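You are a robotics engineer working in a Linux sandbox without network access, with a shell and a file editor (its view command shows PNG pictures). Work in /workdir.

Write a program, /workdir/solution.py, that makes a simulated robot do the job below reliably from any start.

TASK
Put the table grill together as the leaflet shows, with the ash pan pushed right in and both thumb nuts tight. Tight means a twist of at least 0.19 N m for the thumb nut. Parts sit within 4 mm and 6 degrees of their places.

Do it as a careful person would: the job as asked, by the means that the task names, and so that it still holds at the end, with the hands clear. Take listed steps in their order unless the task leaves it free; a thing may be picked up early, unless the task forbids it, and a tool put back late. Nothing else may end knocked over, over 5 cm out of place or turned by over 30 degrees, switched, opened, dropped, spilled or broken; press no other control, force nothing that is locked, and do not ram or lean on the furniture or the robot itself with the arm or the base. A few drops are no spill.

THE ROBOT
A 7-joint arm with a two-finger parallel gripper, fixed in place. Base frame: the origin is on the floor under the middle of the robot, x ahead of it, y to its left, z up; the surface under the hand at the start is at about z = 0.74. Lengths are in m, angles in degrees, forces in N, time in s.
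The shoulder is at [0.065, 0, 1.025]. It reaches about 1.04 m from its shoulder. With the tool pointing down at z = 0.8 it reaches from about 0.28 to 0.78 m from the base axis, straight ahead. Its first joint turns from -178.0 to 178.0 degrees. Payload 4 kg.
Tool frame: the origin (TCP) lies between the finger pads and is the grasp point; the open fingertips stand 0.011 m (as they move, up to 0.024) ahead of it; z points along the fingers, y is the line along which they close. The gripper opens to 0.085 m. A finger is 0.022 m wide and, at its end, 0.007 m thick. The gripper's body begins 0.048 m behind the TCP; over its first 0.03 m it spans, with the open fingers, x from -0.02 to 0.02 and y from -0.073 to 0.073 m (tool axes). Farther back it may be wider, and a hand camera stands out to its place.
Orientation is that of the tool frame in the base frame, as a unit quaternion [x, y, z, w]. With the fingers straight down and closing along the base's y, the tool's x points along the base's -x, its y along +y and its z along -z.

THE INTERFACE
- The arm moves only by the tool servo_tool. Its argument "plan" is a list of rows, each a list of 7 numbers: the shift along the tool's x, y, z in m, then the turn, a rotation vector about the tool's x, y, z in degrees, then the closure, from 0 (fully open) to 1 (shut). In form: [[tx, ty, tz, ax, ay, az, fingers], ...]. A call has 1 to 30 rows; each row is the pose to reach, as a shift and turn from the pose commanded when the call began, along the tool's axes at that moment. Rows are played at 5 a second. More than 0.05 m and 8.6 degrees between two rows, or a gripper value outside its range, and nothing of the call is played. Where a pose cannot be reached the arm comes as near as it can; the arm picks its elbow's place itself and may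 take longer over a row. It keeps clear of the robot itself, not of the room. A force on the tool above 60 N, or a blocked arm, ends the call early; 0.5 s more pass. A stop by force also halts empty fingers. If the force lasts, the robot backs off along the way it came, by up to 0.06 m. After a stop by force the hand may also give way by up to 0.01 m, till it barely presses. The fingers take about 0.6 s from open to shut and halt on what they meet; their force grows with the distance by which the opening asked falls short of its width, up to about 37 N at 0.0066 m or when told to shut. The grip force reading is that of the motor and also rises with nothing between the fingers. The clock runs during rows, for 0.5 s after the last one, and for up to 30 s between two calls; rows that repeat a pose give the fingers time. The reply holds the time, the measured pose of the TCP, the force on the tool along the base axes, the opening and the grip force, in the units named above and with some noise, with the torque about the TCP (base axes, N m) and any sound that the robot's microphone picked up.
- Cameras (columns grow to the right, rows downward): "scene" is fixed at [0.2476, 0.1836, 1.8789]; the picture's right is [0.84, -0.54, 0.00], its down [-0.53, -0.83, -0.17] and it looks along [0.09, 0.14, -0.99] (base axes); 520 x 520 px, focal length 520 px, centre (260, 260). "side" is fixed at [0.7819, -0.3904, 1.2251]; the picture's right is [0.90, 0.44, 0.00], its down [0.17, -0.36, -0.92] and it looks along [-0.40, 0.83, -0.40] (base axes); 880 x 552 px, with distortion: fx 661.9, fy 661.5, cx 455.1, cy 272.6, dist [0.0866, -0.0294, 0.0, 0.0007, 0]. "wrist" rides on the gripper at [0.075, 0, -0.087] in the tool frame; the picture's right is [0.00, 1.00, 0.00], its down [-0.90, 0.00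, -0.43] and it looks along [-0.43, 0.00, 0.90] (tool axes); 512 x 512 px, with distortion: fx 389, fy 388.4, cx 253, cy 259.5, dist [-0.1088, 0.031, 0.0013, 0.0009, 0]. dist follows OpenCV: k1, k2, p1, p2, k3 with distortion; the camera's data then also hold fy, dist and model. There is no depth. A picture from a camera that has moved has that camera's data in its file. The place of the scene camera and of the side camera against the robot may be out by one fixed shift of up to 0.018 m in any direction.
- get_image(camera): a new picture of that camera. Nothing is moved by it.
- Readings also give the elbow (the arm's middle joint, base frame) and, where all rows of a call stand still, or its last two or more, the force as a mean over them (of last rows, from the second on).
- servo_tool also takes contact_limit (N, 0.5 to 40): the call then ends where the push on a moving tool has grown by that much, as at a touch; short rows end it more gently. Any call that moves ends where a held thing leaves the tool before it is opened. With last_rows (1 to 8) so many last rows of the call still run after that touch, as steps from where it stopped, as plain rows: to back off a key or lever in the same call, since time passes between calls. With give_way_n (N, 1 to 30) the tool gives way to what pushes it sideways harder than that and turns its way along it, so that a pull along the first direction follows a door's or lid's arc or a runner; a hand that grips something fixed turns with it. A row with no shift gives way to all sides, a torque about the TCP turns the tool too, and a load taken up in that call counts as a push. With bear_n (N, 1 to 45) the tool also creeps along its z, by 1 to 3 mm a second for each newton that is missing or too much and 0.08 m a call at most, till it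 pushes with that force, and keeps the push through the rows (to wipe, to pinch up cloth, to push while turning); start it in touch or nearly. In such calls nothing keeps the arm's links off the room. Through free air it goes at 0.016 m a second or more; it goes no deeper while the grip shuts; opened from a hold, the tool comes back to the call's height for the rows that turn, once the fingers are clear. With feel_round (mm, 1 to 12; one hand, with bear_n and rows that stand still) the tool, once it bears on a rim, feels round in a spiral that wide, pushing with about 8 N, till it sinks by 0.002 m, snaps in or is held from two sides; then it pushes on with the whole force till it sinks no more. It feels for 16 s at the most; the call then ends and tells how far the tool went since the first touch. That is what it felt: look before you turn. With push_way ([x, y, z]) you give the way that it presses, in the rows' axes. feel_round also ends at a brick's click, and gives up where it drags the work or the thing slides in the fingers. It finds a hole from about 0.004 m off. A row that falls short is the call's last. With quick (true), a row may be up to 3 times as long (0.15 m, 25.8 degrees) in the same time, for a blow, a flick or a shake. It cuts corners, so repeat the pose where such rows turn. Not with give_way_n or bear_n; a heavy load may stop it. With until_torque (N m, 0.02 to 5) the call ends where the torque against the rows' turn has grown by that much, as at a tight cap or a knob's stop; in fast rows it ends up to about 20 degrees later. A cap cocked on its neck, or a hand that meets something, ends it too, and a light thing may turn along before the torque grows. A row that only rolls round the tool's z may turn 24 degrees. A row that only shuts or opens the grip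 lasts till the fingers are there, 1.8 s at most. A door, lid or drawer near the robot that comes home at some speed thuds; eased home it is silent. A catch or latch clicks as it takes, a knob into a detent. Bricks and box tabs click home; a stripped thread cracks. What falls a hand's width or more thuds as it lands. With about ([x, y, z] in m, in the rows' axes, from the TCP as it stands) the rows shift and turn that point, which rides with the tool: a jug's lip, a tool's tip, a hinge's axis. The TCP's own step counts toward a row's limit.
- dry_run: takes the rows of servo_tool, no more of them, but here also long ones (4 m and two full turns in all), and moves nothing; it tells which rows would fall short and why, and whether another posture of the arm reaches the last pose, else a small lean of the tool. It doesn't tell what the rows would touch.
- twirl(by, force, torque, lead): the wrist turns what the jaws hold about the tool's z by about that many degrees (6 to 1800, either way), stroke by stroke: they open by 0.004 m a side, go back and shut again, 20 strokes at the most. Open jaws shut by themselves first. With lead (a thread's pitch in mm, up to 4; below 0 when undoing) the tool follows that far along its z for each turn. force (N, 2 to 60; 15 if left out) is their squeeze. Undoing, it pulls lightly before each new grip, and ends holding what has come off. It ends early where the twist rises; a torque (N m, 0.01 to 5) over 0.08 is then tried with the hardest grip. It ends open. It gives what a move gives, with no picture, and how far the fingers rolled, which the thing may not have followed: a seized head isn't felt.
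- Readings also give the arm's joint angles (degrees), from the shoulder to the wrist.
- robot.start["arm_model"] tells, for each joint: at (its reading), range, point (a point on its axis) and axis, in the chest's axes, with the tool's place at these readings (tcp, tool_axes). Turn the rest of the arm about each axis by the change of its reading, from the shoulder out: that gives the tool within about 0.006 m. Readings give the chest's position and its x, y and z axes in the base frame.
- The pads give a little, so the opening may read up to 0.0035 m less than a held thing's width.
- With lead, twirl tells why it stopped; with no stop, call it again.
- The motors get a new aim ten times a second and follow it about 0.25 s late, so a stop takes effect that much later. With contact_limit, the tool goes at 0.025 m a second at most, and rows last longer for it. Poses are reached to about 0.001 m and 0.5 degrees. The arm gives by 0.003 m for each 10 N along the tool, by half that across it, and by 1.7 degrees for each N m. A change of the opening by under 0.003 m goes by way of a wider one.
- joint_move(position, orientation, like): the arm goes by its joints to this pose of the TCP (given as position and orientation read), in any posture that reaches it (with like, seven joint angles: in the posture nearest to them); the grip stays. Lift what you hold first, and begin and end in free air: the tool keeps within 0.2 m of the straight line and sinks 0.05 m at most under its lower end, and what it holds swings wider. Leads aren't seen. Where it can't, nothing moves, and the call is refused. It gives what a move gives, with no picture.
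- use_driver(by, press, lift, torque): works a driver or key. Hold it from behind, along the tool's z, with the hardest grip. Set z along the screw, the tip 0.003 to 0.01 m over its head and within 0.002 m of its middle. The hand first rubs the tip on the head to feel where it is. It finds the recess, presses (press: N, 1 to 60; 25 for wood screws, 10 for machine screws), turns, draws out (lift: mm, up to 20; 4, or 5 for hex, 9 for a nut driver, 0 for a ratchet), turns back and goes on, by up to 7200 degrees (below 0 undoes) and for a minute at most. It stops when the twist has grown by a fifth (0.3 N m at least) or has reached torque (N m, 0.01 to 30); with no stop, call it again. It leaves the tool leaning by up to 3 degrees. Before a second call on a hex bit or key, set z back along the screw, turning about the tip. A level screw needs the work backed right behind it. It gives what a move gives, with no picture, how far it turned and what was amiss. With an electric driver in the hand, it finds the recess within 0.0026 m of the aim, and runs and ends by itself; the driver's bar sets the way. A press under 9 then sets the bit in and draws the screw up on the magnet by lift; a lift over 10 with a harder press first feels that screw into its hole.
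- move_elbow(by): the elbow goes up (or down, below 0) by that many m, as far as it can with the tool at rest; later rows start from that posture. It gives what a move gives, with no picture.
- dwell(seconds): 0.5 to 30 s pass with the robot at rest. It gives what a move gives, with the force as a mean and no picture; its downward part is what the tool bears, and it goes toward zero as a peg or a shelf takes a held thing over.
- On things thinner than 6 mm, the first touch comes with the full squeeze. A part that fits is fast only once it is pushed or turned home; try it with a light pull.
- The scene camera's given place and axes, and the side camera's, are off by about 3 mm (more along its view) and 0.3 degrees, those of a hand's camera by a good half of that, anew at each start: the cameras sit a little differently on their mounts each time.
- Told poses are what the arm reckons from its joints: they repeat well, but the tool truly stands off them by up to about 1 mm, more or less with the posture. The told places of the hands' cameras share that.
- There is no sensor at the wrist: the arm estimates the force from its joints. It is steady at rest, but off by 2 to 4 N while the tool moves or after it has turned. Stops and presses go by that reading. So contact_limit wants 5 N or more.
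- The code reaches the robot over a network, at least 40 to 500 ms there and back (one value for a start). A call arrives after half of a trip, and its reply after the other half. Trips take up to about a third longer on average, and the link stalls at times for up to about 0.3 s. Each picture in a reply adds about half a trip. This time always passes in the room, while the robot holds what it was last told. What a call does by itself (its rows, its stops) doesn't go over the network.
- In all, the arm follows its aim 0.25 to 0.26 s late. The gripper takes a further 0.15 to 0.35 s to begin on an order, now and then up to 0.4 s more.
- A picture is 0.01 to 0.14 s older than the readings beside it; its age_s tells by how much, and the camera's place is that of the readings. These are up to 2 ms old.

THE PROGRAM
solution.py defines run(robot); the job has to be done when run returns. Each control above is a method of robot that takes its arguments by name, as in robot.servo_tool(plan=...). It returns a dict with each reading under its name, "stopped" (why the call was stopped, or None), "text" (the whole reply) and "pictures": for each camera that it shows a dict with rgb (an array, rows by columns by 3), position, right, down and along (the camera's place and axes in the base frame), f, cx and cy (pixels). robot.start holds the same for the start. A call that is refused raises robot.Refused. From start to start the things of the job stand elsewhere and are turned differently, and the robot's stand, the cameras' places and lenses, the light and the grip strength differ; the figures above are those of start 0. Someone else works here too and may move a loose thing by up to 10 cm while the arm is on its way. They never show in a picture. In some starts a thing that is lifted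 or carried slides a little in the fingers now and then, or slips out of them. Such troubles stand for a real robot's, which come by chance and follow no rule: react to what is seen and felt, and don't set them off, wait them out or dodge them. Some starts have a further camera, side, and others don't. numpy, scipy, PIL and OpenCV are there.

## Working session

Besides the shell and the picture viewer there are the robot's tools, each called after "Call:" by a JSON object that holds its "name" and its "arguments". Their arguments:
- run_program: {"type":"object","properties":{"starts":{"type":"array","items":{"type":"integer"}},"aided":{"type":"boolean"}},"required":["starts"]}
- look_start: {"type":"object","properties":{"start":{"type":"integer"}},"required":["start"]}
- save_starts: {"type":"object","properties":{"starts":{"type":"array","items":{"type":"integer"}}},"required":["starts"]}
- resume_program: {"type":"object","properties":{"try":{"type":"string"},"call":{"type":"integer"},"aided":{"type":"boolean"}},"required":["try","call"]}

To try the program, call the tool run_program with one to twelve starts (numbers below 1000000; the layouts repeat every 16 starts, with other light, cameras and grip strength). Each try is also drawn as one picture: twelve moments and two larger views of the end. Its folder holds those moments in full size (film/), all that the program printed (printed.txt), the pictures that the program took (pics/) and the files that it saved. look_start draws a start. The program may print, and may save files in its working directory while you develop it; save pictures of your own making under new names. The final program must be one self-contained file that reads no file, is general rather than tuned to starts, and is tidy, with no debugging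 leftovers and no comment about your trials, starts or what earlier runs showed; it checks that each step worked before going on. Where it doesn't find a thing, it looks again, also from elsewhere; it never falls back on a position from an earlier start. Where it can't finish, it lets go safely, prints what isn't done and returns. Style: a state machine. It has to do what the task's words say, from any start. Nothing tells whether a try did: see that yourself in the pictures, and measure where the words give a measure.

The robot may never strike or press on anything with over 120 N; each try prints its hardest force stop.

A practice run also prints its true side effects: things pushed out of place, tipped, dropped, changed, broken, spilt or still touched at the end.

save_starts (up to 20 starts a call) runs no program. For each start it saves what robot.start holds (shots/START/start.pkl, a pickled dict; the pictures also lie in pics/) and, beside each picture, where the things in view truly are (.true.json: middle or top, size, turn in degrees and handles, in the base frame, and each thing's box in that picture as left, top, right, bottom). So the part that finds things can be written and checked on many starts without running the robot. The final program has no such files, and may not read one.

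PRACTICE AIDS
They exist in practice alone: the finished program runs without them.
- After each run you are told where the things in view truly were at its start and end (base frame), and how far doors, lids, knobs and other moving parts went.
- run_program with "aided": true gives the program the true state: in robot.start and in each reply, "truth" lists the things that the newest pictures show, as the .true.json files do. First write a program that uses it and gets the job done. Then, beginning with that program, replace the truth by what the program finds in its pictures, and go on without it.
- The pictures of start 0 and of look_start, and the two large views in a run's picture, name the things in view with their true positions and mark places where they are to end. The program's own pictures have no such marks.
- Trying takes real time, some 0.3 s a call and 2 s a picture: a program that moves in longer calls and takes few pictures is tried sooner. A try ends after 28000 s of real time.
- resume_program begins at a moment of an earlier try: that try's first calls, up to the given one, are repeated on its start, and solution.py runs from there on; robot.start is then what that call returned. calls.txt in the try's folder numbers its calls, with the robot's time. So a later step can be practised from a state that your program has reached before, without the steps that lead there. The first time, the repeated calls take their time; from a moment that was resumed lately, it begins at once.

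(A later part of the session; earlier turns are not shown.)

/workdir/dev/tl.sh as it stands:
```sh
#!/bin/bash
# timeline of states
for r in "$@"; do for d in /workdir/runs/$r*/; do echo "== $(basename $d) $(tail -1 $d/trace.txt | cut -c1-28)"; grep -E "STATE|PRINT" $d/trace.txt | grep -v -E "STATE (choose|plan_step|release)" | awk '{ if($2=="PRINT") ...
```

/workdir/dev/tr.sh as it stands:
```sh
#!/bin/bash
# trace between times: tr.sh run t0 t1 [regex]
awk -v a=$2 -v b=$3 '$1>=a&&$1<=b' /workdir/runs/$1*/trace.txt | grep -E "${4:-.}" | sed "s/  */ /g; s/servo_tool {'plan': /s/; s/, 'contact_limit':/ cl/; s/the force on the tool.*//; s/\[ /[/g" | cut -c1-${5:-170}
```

Call:
{"name": "run_program", "arguments": {"starts": [33,34,40,42], "aided": true}}

```text
start 33: the program ran to its end; ended at 136 s after 44 calls; force stops 0; side effects: none; picture: runs/009_start33/film.png
truly, at the start (base frame, m): grill fire box middle [0.487, 0.541, 0.801], turned 131.0 degrees; ash pan middle [0.656, 0.265, 0.754], turned -41.0 degrees; coal grate middle [0.381, 0.335, 0.753], turned -170.0 degrees; cooking grid middle [0.242, 0.782, 0.754], turned -50.0 degrees; wind shield middle [0.777, 0.157, 0.787], turned 69.0 degrees; fire brick middle [0.139, 0.65, 0.763], turned -48.0 degrees; grill handle middle [0.071, 0.713, 0.752], turned 175.0 degrees; fire brick middle [0.59, 0.099, 0.763], turned 96.0 degrees; grill handle middle [0.482, 0.183, 0.752], turned -53.0 degrees; thumb nut middle [0.182, 0.505, 0.748], turned -163.0 degrees; thumb nut middle [0.499, 0.283, 0.748], turned 160.0 degrees
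truly, at the end (base frame, m): grill fire box middle [0.487, 0.541, 0.801], turned 131.0 degrees; ash pan middle [0.656, 0.265, 0.754], turned -41.0 degrees; coal grate middle [0.382, 0.335, 0.753], turned -170.0 degrees; cooking grid middle [0.242, 0.782, 0.754], turned -50.0 degrees; wind shield middle [0.777, 0.157, 0.787], turned 69.0 degrees; fire brick middle [0.139, 0.65, 0.763], turned -48.0 degrees; grill handle middle [0.071, 0.713, 0.752], turned 175.0 degrees; fire brick middle [0.59, 0.099, 0.763], turned 96.0 degrees; grill handle middle [0.482, 0.183, 0.752], turned -53.0 degrees; thumb nut middle [0.182, 0.505, 0.748], turned -163.0 degrees; thumb nut middle [0.499, 0.283, 0.748], turned 160.0 degrees
set_aside: there is no room for the coal grate
set_aside: there is no room for the coal grate
set_aside: there is no room for the coal grate
set_aside: there is no room for the coal grate
set_aside: there is no room for the coal grate
set_aside: there is no room for the coal grate
set_aside: there is no room for the coal grate
Not done: ash pan, fire brick, fire brick, coal grate, handle, handle, thumb nut, thumb nut, wind shield, cooking grid

start 34: the program ran to its end; ended at 1237 s after 664 calls; force stops 0; side effects: none; picture: runs/009_start34/film.png
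truly, at the start (base frame, m): grill fire box middle [0.407, 0.536, 0.801], turned 132.0 degrees; ash pan middle [0.539, 0.303, 0.754], turned 45.0 degrees; coal grate middle [0.128, 0.643, 0.753], turned -45.0 degrees; cooking grid middle [0.159, 0.828, 0.754], turned 124.0 degrees; wind shield middle [0.717, 0.073, 0.787], turned 126.0 degrees; fire brick middle [-0.026, 0.788, 0.763], turned -149.0 degrees; grill handle middle [0.083, 0.516, 0.752], turned 118.0 degrees; fire brick middle [0.455, 0.116, 0.763], turned 177.0 degrees; grill handle middle [0.34, 0.373, 0.752], turned 73.0 degrees; thumb nut middle [0.275, 0.514, 0.748], turned 126.0 degrees; thumb nut middle [0.423, 0.261, 0.748], turned -80.0 degrees
truly, at the end (base frame, m): grill fire box middle [0.382, 0.411, 0.801], turned 81.0 degrees; ash pan middle [0.404, 0.407, 0.776], turned 81.0 degrees; coal grate middle [0.386, 0.411, 0.803], turned -99.0 degrees; cooking grid middle [0.159, 0.828, 0.754], turned 124.0 degrees; wind shield middle [0.717, 0.073, 0.787], turned 126.0 degrees; fire brick middle [0.372, 0.324, 0.813], turned 81.0 degrees; grill handle middle [0.363, 0.266, 0.86], turned -99.0 degrees; fire brick middle [0.4, 0.496, 0.813], turned 81.0 degrees; grill handle middle [0.409, 0.553, 0.859], turned 81.0 degrees; thumb nut middle [0.407, 0.54, 0.861], turned -36.0 degrees; thumb nut middle [0.365, 0.28, 0.862], turned -37.0 degrees
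tighten: row 3 steps farther than a row can; nothing moved
take_stock: not in sight: thumb nut
tighten: row 3 steps farther than a row can; nothing moved
take_stock: not in sight: thumb nut
take_stock: not in sight: thumb nut
take_stock: not in sight: thumb nut
take_stock: not in sight: thumb nut
Not done: thumb nut, thumb nut, wind shield, cooking grid

start 40: the program ran to its end; ended at 236 s after 86 calls; force stops 0; side effects: none; picture: runs/009_start40/film.png
truly, at the start (base frame, m): grill fire box middle [0.493, 0.441, 0.801], turned 132.0 degrees; ash pan middle [0.479, 0.194, 0.754], turned -49.0 degrees; coal grate middle [0.118, 0.461, 0.753], turned 107.0 degrees; cooking grid middle [0.273, 0.649, 0.754], turned -58.0 degrees; wind shield middle [0.728, 0.175, 0.787], turned -4.0 degrees; fire brick middle [0.118, 0.639, 0.763], turned -140.0 degrees; grill handle middle [0.384, 0.307, 0.752], turned 21.0 degrees; fire brick middle [0.517, 0.0, 0.763], turned -46.0 degrees; grill handle middle [0.431, 0.037, 0.752], turned 139.0 degrees; thumb nut middle [0.218, 0.342, 0.748], turned -3.0 degrees; thumb nut middle [0.276, 0.285, 0.748], turned 36.0 degrees
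truly, at the end (base frame, m): grill fire box middle [0.467, 0.422, 0.801], turned 27.0 degrees; ash pan middle [0.479, 0.194, 0.754], turned -49.0 degrees; coal grate middle [0.118, 0.461, 0.753], turned 107.0 degrees; cooking grid middle [0.273, 0.649, 0.754], turned -58.0 degrees; wind shield middle [0.728, 0.175, 0.787], turned -4.0 degrees; fire brick middle [0.118, 0.639, 0.763], turned -140.0 degrees; grill handle middle [0.272, 0.46, 0.752], turned -140.0 degrees; fire brick middle [0.517, 0.0, 0.763], turned -46.0 degrees; grill handle middle [0.431, 0.037, 0.752], turned 139.0 degrees; thumb nut middle [0.218, 0.342, 0.748], turned -3.0 degrees; thumb nut middle [0.276, 0.285, 0.748], turned 36.0 degrees; table grill leaflet middle [0.529, 0.703, 0.873], turned -45.0 degrees
slide_box: the fingers met something
arrange: there is no place for the fire box
arrange: there is no place for the fire box
arrange: there is no place for the fire box
arrange: there is no place for the fire box
arrange: there is no place for the fire box
arrange: there is no place for the fire box
Not done: ash pan, fire brick, fire brick, coal grate, handle, handle, thumb nut, thumb nut, wind shield, cooking grid

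start 42: the program ran to its end; ended at 693 s after 360 calls; force stops 0; side effects: none; picture: runs/009_start42/film.png
truly, at the start (base frame, m): grill fire box middle [0.586, 0.41, 0.801], turned 35.0 degrees; ash pan middle [0.63, 0.133, 0.754], turned -36.0 degrees; coal grate middle [0.234, 0.521, 0.753], turned -66.0 degrees; cooking grid middle [0.366, 0.629, 0.754], turned -30.0 degrees; wind shield middle [0.845, 0.298, 0.787], turned -123.0 degrees; fire brick middle [0.36, 0.408, 0.763], turned 138.0 degrees; grill handle middle [0.074, 0.635, 0.752], turned 66.0 degrees; fire brick middle [0.743, -0.025, 0.763], turned 141.0 degrees; grill handle middle [0.385, 0.266, 0.752], turned 45.0 degrees; thumb nut middle [0.299, 0.332, 0.748], turned -127.0 degrees; thumb nut middle [0.428, 0.146, 0.748], turned 70.0 degrees
truly, at the end (base frame, m): grill fire box middle [0.476, 0.323, 0.801], turned 13.0 degrees; ash pan middle [0.482, 0.302, 0.776], turned 13.0 degrees; coal grate middle [0.478, 0.32, 0.803], turned 13.0 degrees; cooking grid middle [0.366, 0.629, 0.754], turned -30.0 degrees; wind shield middle [0.845, 0.298, 0.787], turned -123.0 degrees; fire brick middle [0.392, 0.3, 0.813], turned 12.0 degrees; grill handle middle [0.618, 0.35, 0.88], turned 12.0 degrees; fire brick middle [0.561, 0.338, 0.813], turned -167.0 degrees; grill handle middle [0.621, 0.351, 0.863], turned 13.0 degrees; thumb nut middle [0.299, 0.332, 0.748], turned -127.0 degrees; thumb nut middle [0.428, 0.146, 0.748], turned 70.0 degrees
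retake: the arm does not reach its pose
fetch: the fingers met something
Not done: handle, handle, thumb nut, thumb nut, wind shield, cooking grid
```

```bash
cd /workdir/dev; ./tl.sh 009 | cut -c1-1500
```

```text
== 009_start33  136.0 END real 215 cpu 63 e
[None] 0:survey 23:calibrate 56:take_stock 56:arrange [grate] 56:fetch 104:set_aside 
  !!104.8  set_aside: there is no room for the coal grate
104:recover 107:set_aside 
  !!107.9  set_aside: there is no room for the coal grate
107:recover 110:set_aside 
  !!110.8  set_aside: there is no room for the coal grate
110:recover 113:set_aside 
  !!113.5  set_aside: there is no room for the coal grate
113:recover 116:set_aside 
  !!116.3  set_aside: there is no room for the coal grate
116:recover 119:set_aside 
  !!119.0  set_aside: there is no room for the coal grate
119:recover 122:set_aside 
  !!122.0  set_aside: there is no room for the coal grate
122:give_up 
  !!122.0  Not done: ash pan, fire brick, fire brick, coal grate, handle, handle, thumb nut, thumb nut, wind shield, cooking grid

== 009_start34 1236.9 END real 1724 cpu 157
[None] 0:survey 21:calibrate 55:take_stock 55:arrange [handle] 55:fetch 100:set_aside 114:arrange 114:slide_box [box] 148:arrange [pan] 148:fetch 168:line_up 177:slide_in 195:inspect [brick] 197:fetch 212:line_up 223:lower_in 232:inspect 233:fetch 251:set_aside 267:fetch 282:line_up 291:lower_in 300:inspect [grate] 301:fetch 322:line_up 329:lower_in 341:inspect [handle] 343:fetch 358:line_up 367:lower_in 374:inspect 381:retake 395:back_out 397:line_up 401:lower_in 407:inspect 414:retake 434:back_out 436:line_up 440:lower_in 447:inspect 455:retake 474:back_out 476:line_up 484:lower_in 491:inspect 492:fetch 508:line_up 526:lower_in 529:back_out 531:line_up 535:lower_in 538:back_out 539:line_up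 543:lower_in 546:back_out 548:line_up 552:lower_in 554:back_out 555:line_up 559:lower_in 562:back_out 564:line_up 574:lower_in 577:back_out 578:set_aside 591:fetch 605:line_up 615:lower_in 622:inspect [nut] 623:fetch 641:line_up 648:start_nut 651:tighten 
  !!695.5  tighten: row 3 steps farther than a row can; nothing moved
695:recover 698:seek [0] 720:take_stock 
  !!789.4  take_stock: not in sight: thumb nut
789:recover 796:seek_box 803:take_stock [nut] 825:fetch 845:set_aside 857:fetch 871:line_up 877:start_nut 880:tighten 
  !!901.6  tighten: row 3 steps farther than a row can; nothing moved
901:recover 904:seek [0] 929:take_stock 
  !!996.1  take_stock: not in sight: thumb nut
996:recover 1003:seek_box 1009:take_stock 
  !!1075.1  take_stock: not in sight: thumb nut
1075:recover 1080:seek_box 1086:take_stock 
  !!1153.5  take_stock: not in sight: thumb nut
1153:recover 1159:seek_box 1166:take_stock 
  !!1229.7  take_stock: not in sight: thumb nut
1229:give_up 
  !!1229.7  Not done: thumb nut, thumb nut, wind shield, cooking grid

== 009_start40  235.7 END real 315 cpu 84 e
[None] 0:survey 19:calibrate 51:take_stock 51:arrange [handle] 51:fetch 105:set_aside 123:arrange 123:slide_box 
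  !!137.3  slide_box: the fingers met something
[box] 137:recover 139:seek_box 143:arrange 143:slide_box 179:arrange 
  !!179.7  arrange: there is no place for the fire box
179:recover 185:seek_box 193:arrange 
  !!193.7  arrange: there is no place for the fire box
193:recover 199:seek_box 202:arrange 
  !!202.7  arrange: there is no place for the fire box
202:recover 208:seek_box 211:arrange 
  !!211.3  arrange: there is no place for the fire box
211:recover 217:seek_box 220:arrange 
  !!220.3  arrange: there is no place for the fire box
220:recover 225:seek_box 228:arrange 
  !!228.9  arrange: there is no place for the fire box
228:give_up 
  !!228.9  Not done: ash pan, fire brick, fire brick, coal grate, handle, handle, thumb nut, thumb nut, wind shield, cooking grid

== 009_start42  692.9 END real 907 cpu 86 e
[None] 0:survey 23:calibrate 54:take_stock 54:arrange [handle] 54:fetch 104:set_aside 126:arrange 126:slide_box [box] 153:arrange [pan] 153:fetch 174:line_up 182:slide_in 201:inspect [brick] 203:fetch 222:line_up 231:lower_in 240:inspect 242:fetch 259:line_up 272:lower_in 280:inspect [grate] 282:fetch 302:line_up 312:lower_in 323:inspect [handle] 325:fetch 346:line_up 361:lower_in 368:inspect 375:retake 
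  !!392.3  retake: the arm does not reach its pose
392:recover 395:seek 403:fetch 
  !!417.8  fetch: the fingers met something
417:recover 419:seek 425:fetch 443:line_up 453:lower_in 455:back_out 456:line_up 459:lower_in 461:back_out 462:line_up 464:lower_in 465:back_out 466:line_up 470:lower_in 472:back_out 472:line_up 476:lower_in 478:back_out 479:line_up 483:lower_in 484:back_out 485:set_aside 502:fetch 516:line_up 529:lower_in 531:back_out 532:line_up 533:lower_in 535:back_out 536:line_up 538:lower_in 540:back_out 541:line_up 546:lower_in 547:back_out 548:line_up 551:lower_in 553:back_out 554:line_up 556:lower_in 558:back_out 559:set_aside 576:fetch 588:line_up 601:lower_in 603:back_out 604:line_up 608:lower_in 609:back_out 610:line_up 614:lower_in 616:back_out 617:line_up 620:lower_in 622:back_out 623:line_up 627:lower_in 628:back_out 629:line_up 634:lower_in 635:back_out 636:set_aside 654:fetch 666:line_up 679:lower_in 681:back_out 682:line_up 685:lower_in 687:back_out 688:give_up 
  !!688.5  Not done: handle, handle, thumb nut, thumb nut, wind shield, cooking grid
```

```bash
cd /workdir/dev; ./tr.sh 009_start42 346 396 "view|match.*|contact|PRINT|servo" 150 | grep -v -E "match.*handle.*q0\.[0-4]" | head -48; echo; ./tr.sh 009_start34 358 385 "view|match|contact|servo" 150 | head -32
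```

```text
 346.0 #147 s6} p [670.8 275.6 798.9] F [-0.6 0.2 -2.4] w70.0 q [18 48 71 -56] | 
 346.0 view 36 TRUE grill handle [0.695, 0.256, 0.789] 140.0 0 [0.777, 0.801] mine [688.6 263.3 788.8]
 346.0 match 95 handle v [36] q0.75 n158 d [0.05 -0.36 -0.41 -0.21 -0.05 -0.05] at [695.58 255.44 777.19 140.28]
 353.2 #149 s30} p [659.8 323.5 923.2] F [-0.1 -2.8 -2.2] w70.0 q [-3 29 91 68] | 
 358.1 #150 s21} p [649.9 357.6 894.9] F [-0.9 -5.7 -0.8] w70.0 q [-11 28 89 158] | 
 358.1 view 37 TRUE grill handle [0.618, 0.351, 0.885] 12.0 0 [0.873, 0.897] mine [620.8 357.3 885.4]
 358.1 match 96 handle v [37] q0.74 n163 d [-0.57 0.52 0.34 -0.15 1.04 -0. ] at [618.81 351.14 873.65 12.11]
 358.1 match 97 box v [37] q0.79 n149 d [-0.15 0.47 0.13 -0. 0. -0.13] at [477.08 319.21 740.13 12.39]
 359.6 #152 s2} p [648.9 356.8 893.4] F [-0.8 -6.4 -0.7] w70.0 q [-11 32 86 158] | 
 360.7 #153 s2} p [649.8 357.1 894.6] F [-0.9 -6.5 -1.3] w70.0 q [-11 32 85 157] | 
 361.7 #154 s2} p [649.5 356.6 893.7] F [-1.3 -5.4 -0.4] w70.0 q [-11 31 86 158] | 
 365.0 #155 s13 cl 6.0} p [649.5 357.3 868.9] F [0.4 -0.9 -0.6] w70.0 q [-11 34 83 158] | 
 365.0 view 38 TRUE grill handle [0.618, 0.351, 0.858] 13.0 0 [0.846, 0.871] mine [621.1 357.6 859. ]
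 365.0 match 98 handle v [38] q0.70 n159 d [-0.15 0.14 0.32 0.01 0.97 0.06] at [618.67 350.74 847.43 12.5 ]
 366.9 #157 s1} p [649.4 357.4 869.1] F [1.3 -1.2 -0.1] w77.2 q [-11 34 83 157] | 
 368.8 #158 s6} p [648.3 357.6 928.6] F [1.2 -0.4 -0.1] w77.2 q [-11 25 92 158] | 
 370.1 #159 s1} p [648.3 357.6 928.7] F [0.8 -0.5 -0.6] w85.3 q [-11 25 92 158] | 
 370.1 view 39 TRUE grill handle [0.62, 0.351, 0.861] 12.0 11 [0.841, 0.882] mine [621. 357.2 857.1]
 370.1 match 99 box v [39] q0.75 n217 d [0.02 -0.26 0.01 -0. 0. 0.01] at [477.15 318.96 740.01 12.4 ]
 370.1 match 100 handle v [39] q0.57 n156 d [1.13 -0.23 0.05 1.23 0.03 0.52] at [619.92 350.12 845.06 12.93]
 370.1 match 102 handle v [39] q0.64 n160 d [-0.01 0.27 -2.07 0.18 1.88 -0.13] at [618.83 350.39 848.94 12.27]
 370.1 match 104 handle v [39] q0.53 n182 d [-1.43 -0.71 1.05 1.38 -0.4 0.56] at [617.37 349.79 852.14 13.01]
 375.4 #161 s20} p [610. 365. 995.3] F [0.1 2.8 -1.7] w85.3 q [1 38 88 60] | 
 375.4 view 40 TRUE grill handle [0.62, 0.351, 0.861] 12.0 11 [0.841, 0.882] mine [621. 357.2 857.1]
 375.4 match 106 box v [40] q0.55 n364 d [-0.37 -0.42 -0.19 0. -0. 0.06] at [476.88 318.47 739.81 12.46]
 375.4 match 109 handle v [39, 40] q0.57 n332 d [0.08 0.79 0.78 0.38 -0.34 -0.01] at [618.89 350.65 851.56 12.45]
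 377.7 #163 s1} p [609.9 365.3 995.8] F [0.1 3.1 -1.8] w77.2 q [1 38 88 60] | 
 382.4 #164 s20} p [622.7 337.2 927.9] F [0.7 -0.4 -0.3] w77.2 q [-15 19 103 160] | 
 383.5 #165 s2} p [625.2 340.3 919. ] F [1. 0.2 -0.1] w77.2 q [-14 18 103 160] | 
 389.1 #166 s15 cl 7.0} p [641.3 350.3 884.9] F [0.1 -0.7 -2.5] w77.2 q [-71 2 108 160] | out of reach, approached as far as the arm can: row 11 (row 
 390.1 #167 s4} p [642.8 351.6 881.2] F [-0.2 -0.8 -1.1] w77.2 q [-71 3 108 160] | out of reach, approached as far as the arm can: row 2 (row 2: joint
 391.2 #168 s4} p [644. 351.9 877.2] F [-0.6 -1.4 -0.4] w77.2 q [-70 1 108 161] | out of reach, approached as far as the arm can: row 2 (row 2: joint 
 392.3 #169 s4} p [645. 353.1 875.1] F [-1.4 -1.5 0.3] w77.2 q [-70 1 108 161] | out of reach, approached as far as the arm can: row 2 (row 2: joint 4
 392.3 PRINT retake: the arm does not reach its pose
 393.6 #170 s1} p [645. 353.1 875.1] F [-1.4 -1.1 0. ] w85.3 q [-70 1 108 161] | 
 395.4 #171 s5} p [627.2 340.2 924.4] F [1. -0.6 -0.8] w85.3 q [-72 17 108 152] | 

 358.2 #159 s6} p [198.9 407. 799.5] F [0.9 -1.2 -3.9] w70.1 q [19 109 37 -115] | 
 358.2 view 39 TRUE grill handle [0.215, 0.379, 0.79] 120.0 1 [0.777, 0.802] mine [205.6 384.4 789.6]
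 358.2 match 89 handle v [39] q0.76 n163 d [0.29 0.27 -0.27 0.17 0.3 -0.3 ] at [214.94 378.86 778.04 119.88]
 363.6 #161 s21} p [415.4 584.7 892.7] F [0.1 -0.3 0.3] w70.1 q [28 34 88 -149] | 
 363.6 view 40 TRUE grill handle [0.41, 0.553, 0.883] 81.0 0 [0.871, 0.895] mine [415.1 554.5 883. ]
 363.6 match 90 handle v [40] q0.82 n158 d [0.15 0.17 -0.55 0.01 0.32 0.01] at [409.83 552.71 871.76 81.05]
 363.6 match 91 box v [40] q0.80 n157 d [-0.05 0.26 -0.01 -0. 0. -0.07] at [385.78 409.51 739.99 80.78]
 365.1 #163 s2} p [414. 584.4 893.9] F [0.4 -0.7 -1.4] w70.1 q [29 34 87 -150] | 
 366.2 #164 s2} p [414.8 584.5 892.8] F [0.7 -0.2 -1.6] w70.1 q [29 36 86 -149] | 
 367.4 #165 s2} p [414.6 584.6 893.1] F [0.3 -0.8 -0.7] w70.1 q [28 34 87 -149] | 
 370.7 #166 s13 cl 6.0} p [415. 584.8 867.4] F [0.5 0.8 -0.7] w70.1 q [28 37 83 -149] | 
 370.7 view 41 TRUE grill handle [0.41, 0.553, 0.857] 81.0 0 [0.845, 0.87] mine [414.6 554.6 858.3]
 370.7 match 92 handle v [41] q0.82 n158 d [0.13 -0.35 0.28 -0.05 0.61 0. ] at [409.73 552.54 846.45 80.79]
 372.4 #168 s1} p [415.2 584.8 867.8] F [1.3 0.8 -0.3] w77.1 q [28 37 83 -149] | 
 374.3 #169 s6} p [415. 583.6 927.9] F [1.1 0.6 -2.4] w77.1 q [28 29 92 -151] | 
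 375.6 #170 s1} p [415.1 583.6 927.8] F [1. 0. -2.4] w85.1 q [28 29 92 -151] | 
 375.6 view 42 TRUE grill handle [0.41, 0.554, 0.859] 81.0 6 [0.843, 0.875] mine [414.2 554.3 857. ]
 375.6 match 93 box v [42] q0.84 n278 d [0.01 -0.06 -0.11 -0. -0. -0.03] at [385.84 409.51 739.89 80.75]
 375.6 match 94 handle v [42] q0.60 n158 d [0.76 -0.35 0.88 0.32 1.78 0.13] at [409.61 553.32 845.76 80.88]
 375.6 match 95 handle v [42] q0.44 n160 d [-1.9 -0.24 -0.79 0.15 -0.02 0.33] at [409.07 550.72 854.09 81.09]
 375.6 match 96 handle v [42] q0.76 n159 d [0.18 -0.55 -2.33 -0.02 0.49 -0.01] at [409.72 552.81 848.53 80.75]
 375.6 match 97 handle v [42] q0.40 n147 d [-0.47 -0.54 -0.09 0.45 0.82 -0.65] at [409.53 551.68 850.71 80.1 ]
 375.6 match 98 handle v [42] q0.55 n182 d [-1.02 -1.5 0.35 1.5 -0.3 0.09] at [409.87 551.48 851.46 80.88]
 375.6 match 99 handle v [42] q0.56 n181 d [-1.03 0.45 0.6 -1.5 0. 0.05] at [409.14 551.58 851.53 80.8 ]
 381.0 #172 s20} p [424.1 544.6 995.5] F [0.4 0.9 -3.5] w85.1 q [16 41 86 -51] | 
 381.0 view 43 TRUE grill handle [0.41, 0.554, 0.859] 81.0 6 [0.843, 0.875] mine [414.2 554.3 857. ]
 381.0 match 100 box v [43] q0.75 n302 d [0.29 -0.58 0.41 0. -0. 0.13] at [386.45 409.7 740.41 80.88]
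 381.0 match 101 handle v [42, 43] q0.59 n332 d [0.48 -0.37 2.62 -0.64 1.85 -0.24] at [409.86 553.29 848.03 80.63]
 381.0 match 102 handle v [42, 43] q0.54 n334 d [0.26 -0.61 -2.88 -0.14 -0.68 -0.63] at [410.07 553.03 852.53 80.26]
 381.0 match 103 handle v [42, 43] q0.71 n332 d [-0.04 -0.33 -3.4 0.1 -1.21 -0.1 ] at [409.73 552.73 848.03 80.78]
 381.0 match 104 handle v [42, 43] q0.46 n310 d [0.89 -0.29 -1.66 0.37 0.78 -0.15] at [409.82 553.51 849.87 80.73]
 381.0 match 105 handle v [42, 43] q0.53 n355 d [0.25 -1.06 -1.23 1.41 1.25 0.18] at [410.19 553. 850.34 80.86]
```

```bash
cd /workdir/dev; ./tr.sh 009_start34 648 696 "view|servo|twirl" 190 | head -24; ./tr.sh 009_start40 123 180 "view|match|servo" 150 | head -40
```

```text
 648.2 #333 s2} p [406.2 539. 906.8] F [-0.8 0.5 -1.1] w25.9 q [2 51 76 -5] | 
 651.6 #334 s15 cl 5.0} p [406.5 539.1 886.3] F [1.1 -0.6 0.8] w25.9 q [2 53 73 -6] | stopped in row 14: 
 658.9 #335 s19, 'until_torque': 0.15} p [406.7 539.8 886.6] F [-0.1 0.3 0.7] w26.2 q [40 55 78 -10] | stopped in row 17: the torque grew by the amount asked; the 
 662.1 #336 s10, 'until_torque': 0.15} p [406.1 538.9 885.8] F [0.3 1.1 -0.6] w34.6 q [-6 54 73 60] | 
 670.9 #337 twirl {'by': 150, 'force': 15, 'torque': 0.3, 'lead': 1.0} p [406.8 540. 885.7] F [0.5 0.4 -1.4] w40.0 q [17 54 74 -80] | fingers rolled: 150.0 strokes: 2
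 675.2 #338 s10, 'until_torque': 0.15} p [406.1 539.7 885.4] F [0.2 1. 0. ] w35.2 q [-53 52 82 51] | 
 684.1 #339 twirl {'by': 150, 'force': 15, 'torque': 0.3, 'lead': 1.0} p [407.3 539.6 884.8] F [-0.4 -0.3 0.3] w38.7 q [-6 53 73 -80] | fingers rolled: 150.0 strokes: 2
 686.4 #340 s10, 'until_torque': 0.15} p [405.6 538.8 885.5] F [-0.7 0.1 0. ] w35.2 q [-19 53 74 -27] | stopped in row 6: the torque grew by the amount asked; the c 
 695.5 #341 twirl {'by': 150, 'force': 15, 'torque': 0.3, 'lead': 1.0} p [407.9 541.9 884.8] F [-0.5 0.5 0.9] w38.7 q [20 53 75 -160] | fingers rolled: 150.0 strokes: 2
 123.1 #41 s6} p [245.6 437.8 820.5] F [0.6 -0.9 -2.4] w85.2 q [25 99 47 -8] | 
 126.0 #42 s1} p [245.7 437.8 820.4] F [1.6 -1.1 -2.2] w35.7 q [25 99 47 -8] | 
 130.5 #43 s19} p [450.8 402.8 908.3] F [5.2 0.7 0.1] w35.7 q [4 73 66 88] | 
 130.5 view 14 TRUE grill fire box [0.493, 0.441, 0.801] 132.0 0 [0.74, 0.863] mine [496.7 444.5 801. ]
 130.5 match 40 box v [14] q0.86 n445 merit 1.18 d [-0.14 0.24 0. -0. 0. 1.92] at [496.58 444.26 740. 131.81]
 133.9 #45 s3} p [450.6 402.9 888.3] F [2.8 1.1 -2.8] w35.7 q [4 75 64 88] | 
 137.3 #46 s13 cl 7.0} p [450.7 403.6 840.6] F [1.7 -1.7 3.6] w35.7 q [3 78 57 88] | stopped in row 13: 
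 139.0 #47 s5} p [450.1 403.7 890.7] F [1.6 -2.5 2.6] w35.7 q [3 75 64 87] | 
 140.4 #48 s4} p [450.6 403.4 920.8] F [-0.2 -1.3 1.1] w35.7 q [2 72 68 87] | 
 143.6 #49 s13} p [480.1 452.1 1064.9] F [0. -2.6 2.9] w35.7 q [8 41 93 61] | 
 143.6 view 15 TRUE grill fire box [0.493, 0.441, 0.801] 132.0 0 [0.74, 0.863] mine [496.6 444.3 801. ]
 143.6 match 41 box v [15] q0.78 n560 merit 1.22 d [-2.67 -0.46 -0. -0. -0. 1.95] at [496.65 444.51 740. 131.85]
 148.9 #51 s1} p [480. 452.1 1064.9] F [0.8 -1.8 2.5] w35.7 q [8 41 93 61] | 
 152.2 #52 s13} p [451.4 402.9 908.1] F [1.5 -1.3 4.8] w35.7 q [2 73 66 87] | 
 152.2 view 16 TRUE grill fire box [0.493, 0.441, 0.801] 132.0 0 [0.74, 0.863] mine [496.7 444.5 801. ]
 152.2 match 42 box v [16] q0.86 n525 merit 1.19 d [0.09 0.18 -0. -0. -0. 1.96] at [496.46 444.47 740. 131.86]
 155.7 #54 s3} p [449.3 403.5 888.4] F [-0.5 -0.7 3.7] w35.7 q [2 75 63 87] | 
 158.9 #55 s13 cl 7.0} p [450.5 402.9 838. ] F [2.4 -1.7 -0.3] w35.7 q [3 78 56 88] | 
 160.1 #56 s1} p [449.8 402.4 839.2] F [-0.4 -1.5 0. ] w14.1 q [3 78 57 88] | 
 166.7 #57 s30} p [375.1 421.5 840.3] F [-3. -4.6 -7. ] w22.8 q [15 86 54 40] | 
 173.3 #58 s30} p [433.4 476.5 842.6] F [1. 2.3 -11.1] w31.2 q [35 69 66 -25] | 
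 175.5 #59 s8} p [444.9 474.2 843. ] F [2.1 0.4 -5.8] w32.4 q [38 66 70 -39] | 
 176.6 #60 s2} p [445. 474.2 843.1] F [2. -0.2 -2. ] w32.4 q [38 66 70 -39] | 
 177.9 #61 s1} p [441.8 473.3 842.1] F [-0.6 -0.8 0.9] w36.3 q [38 66 70 -41] | 
 179.7 #62 s6} p [441.7 473.9 941.9] F [-2.7 -2. 0.6] w36.3 q [40 57 83 -44] | 
 179.7 view 17 TRUE grill fire box [0.467, 0.422, 0.801] 27.0 0 [0.74, 0.863] mine [435.9 415.7 801. ]
 179.7 match 43 box v [17] q0.63 n403 merit 0.95 d [-0.94 -0.82 -0. 0. 0. 1.23] at [469.38 417.88 740. 27.21]
```

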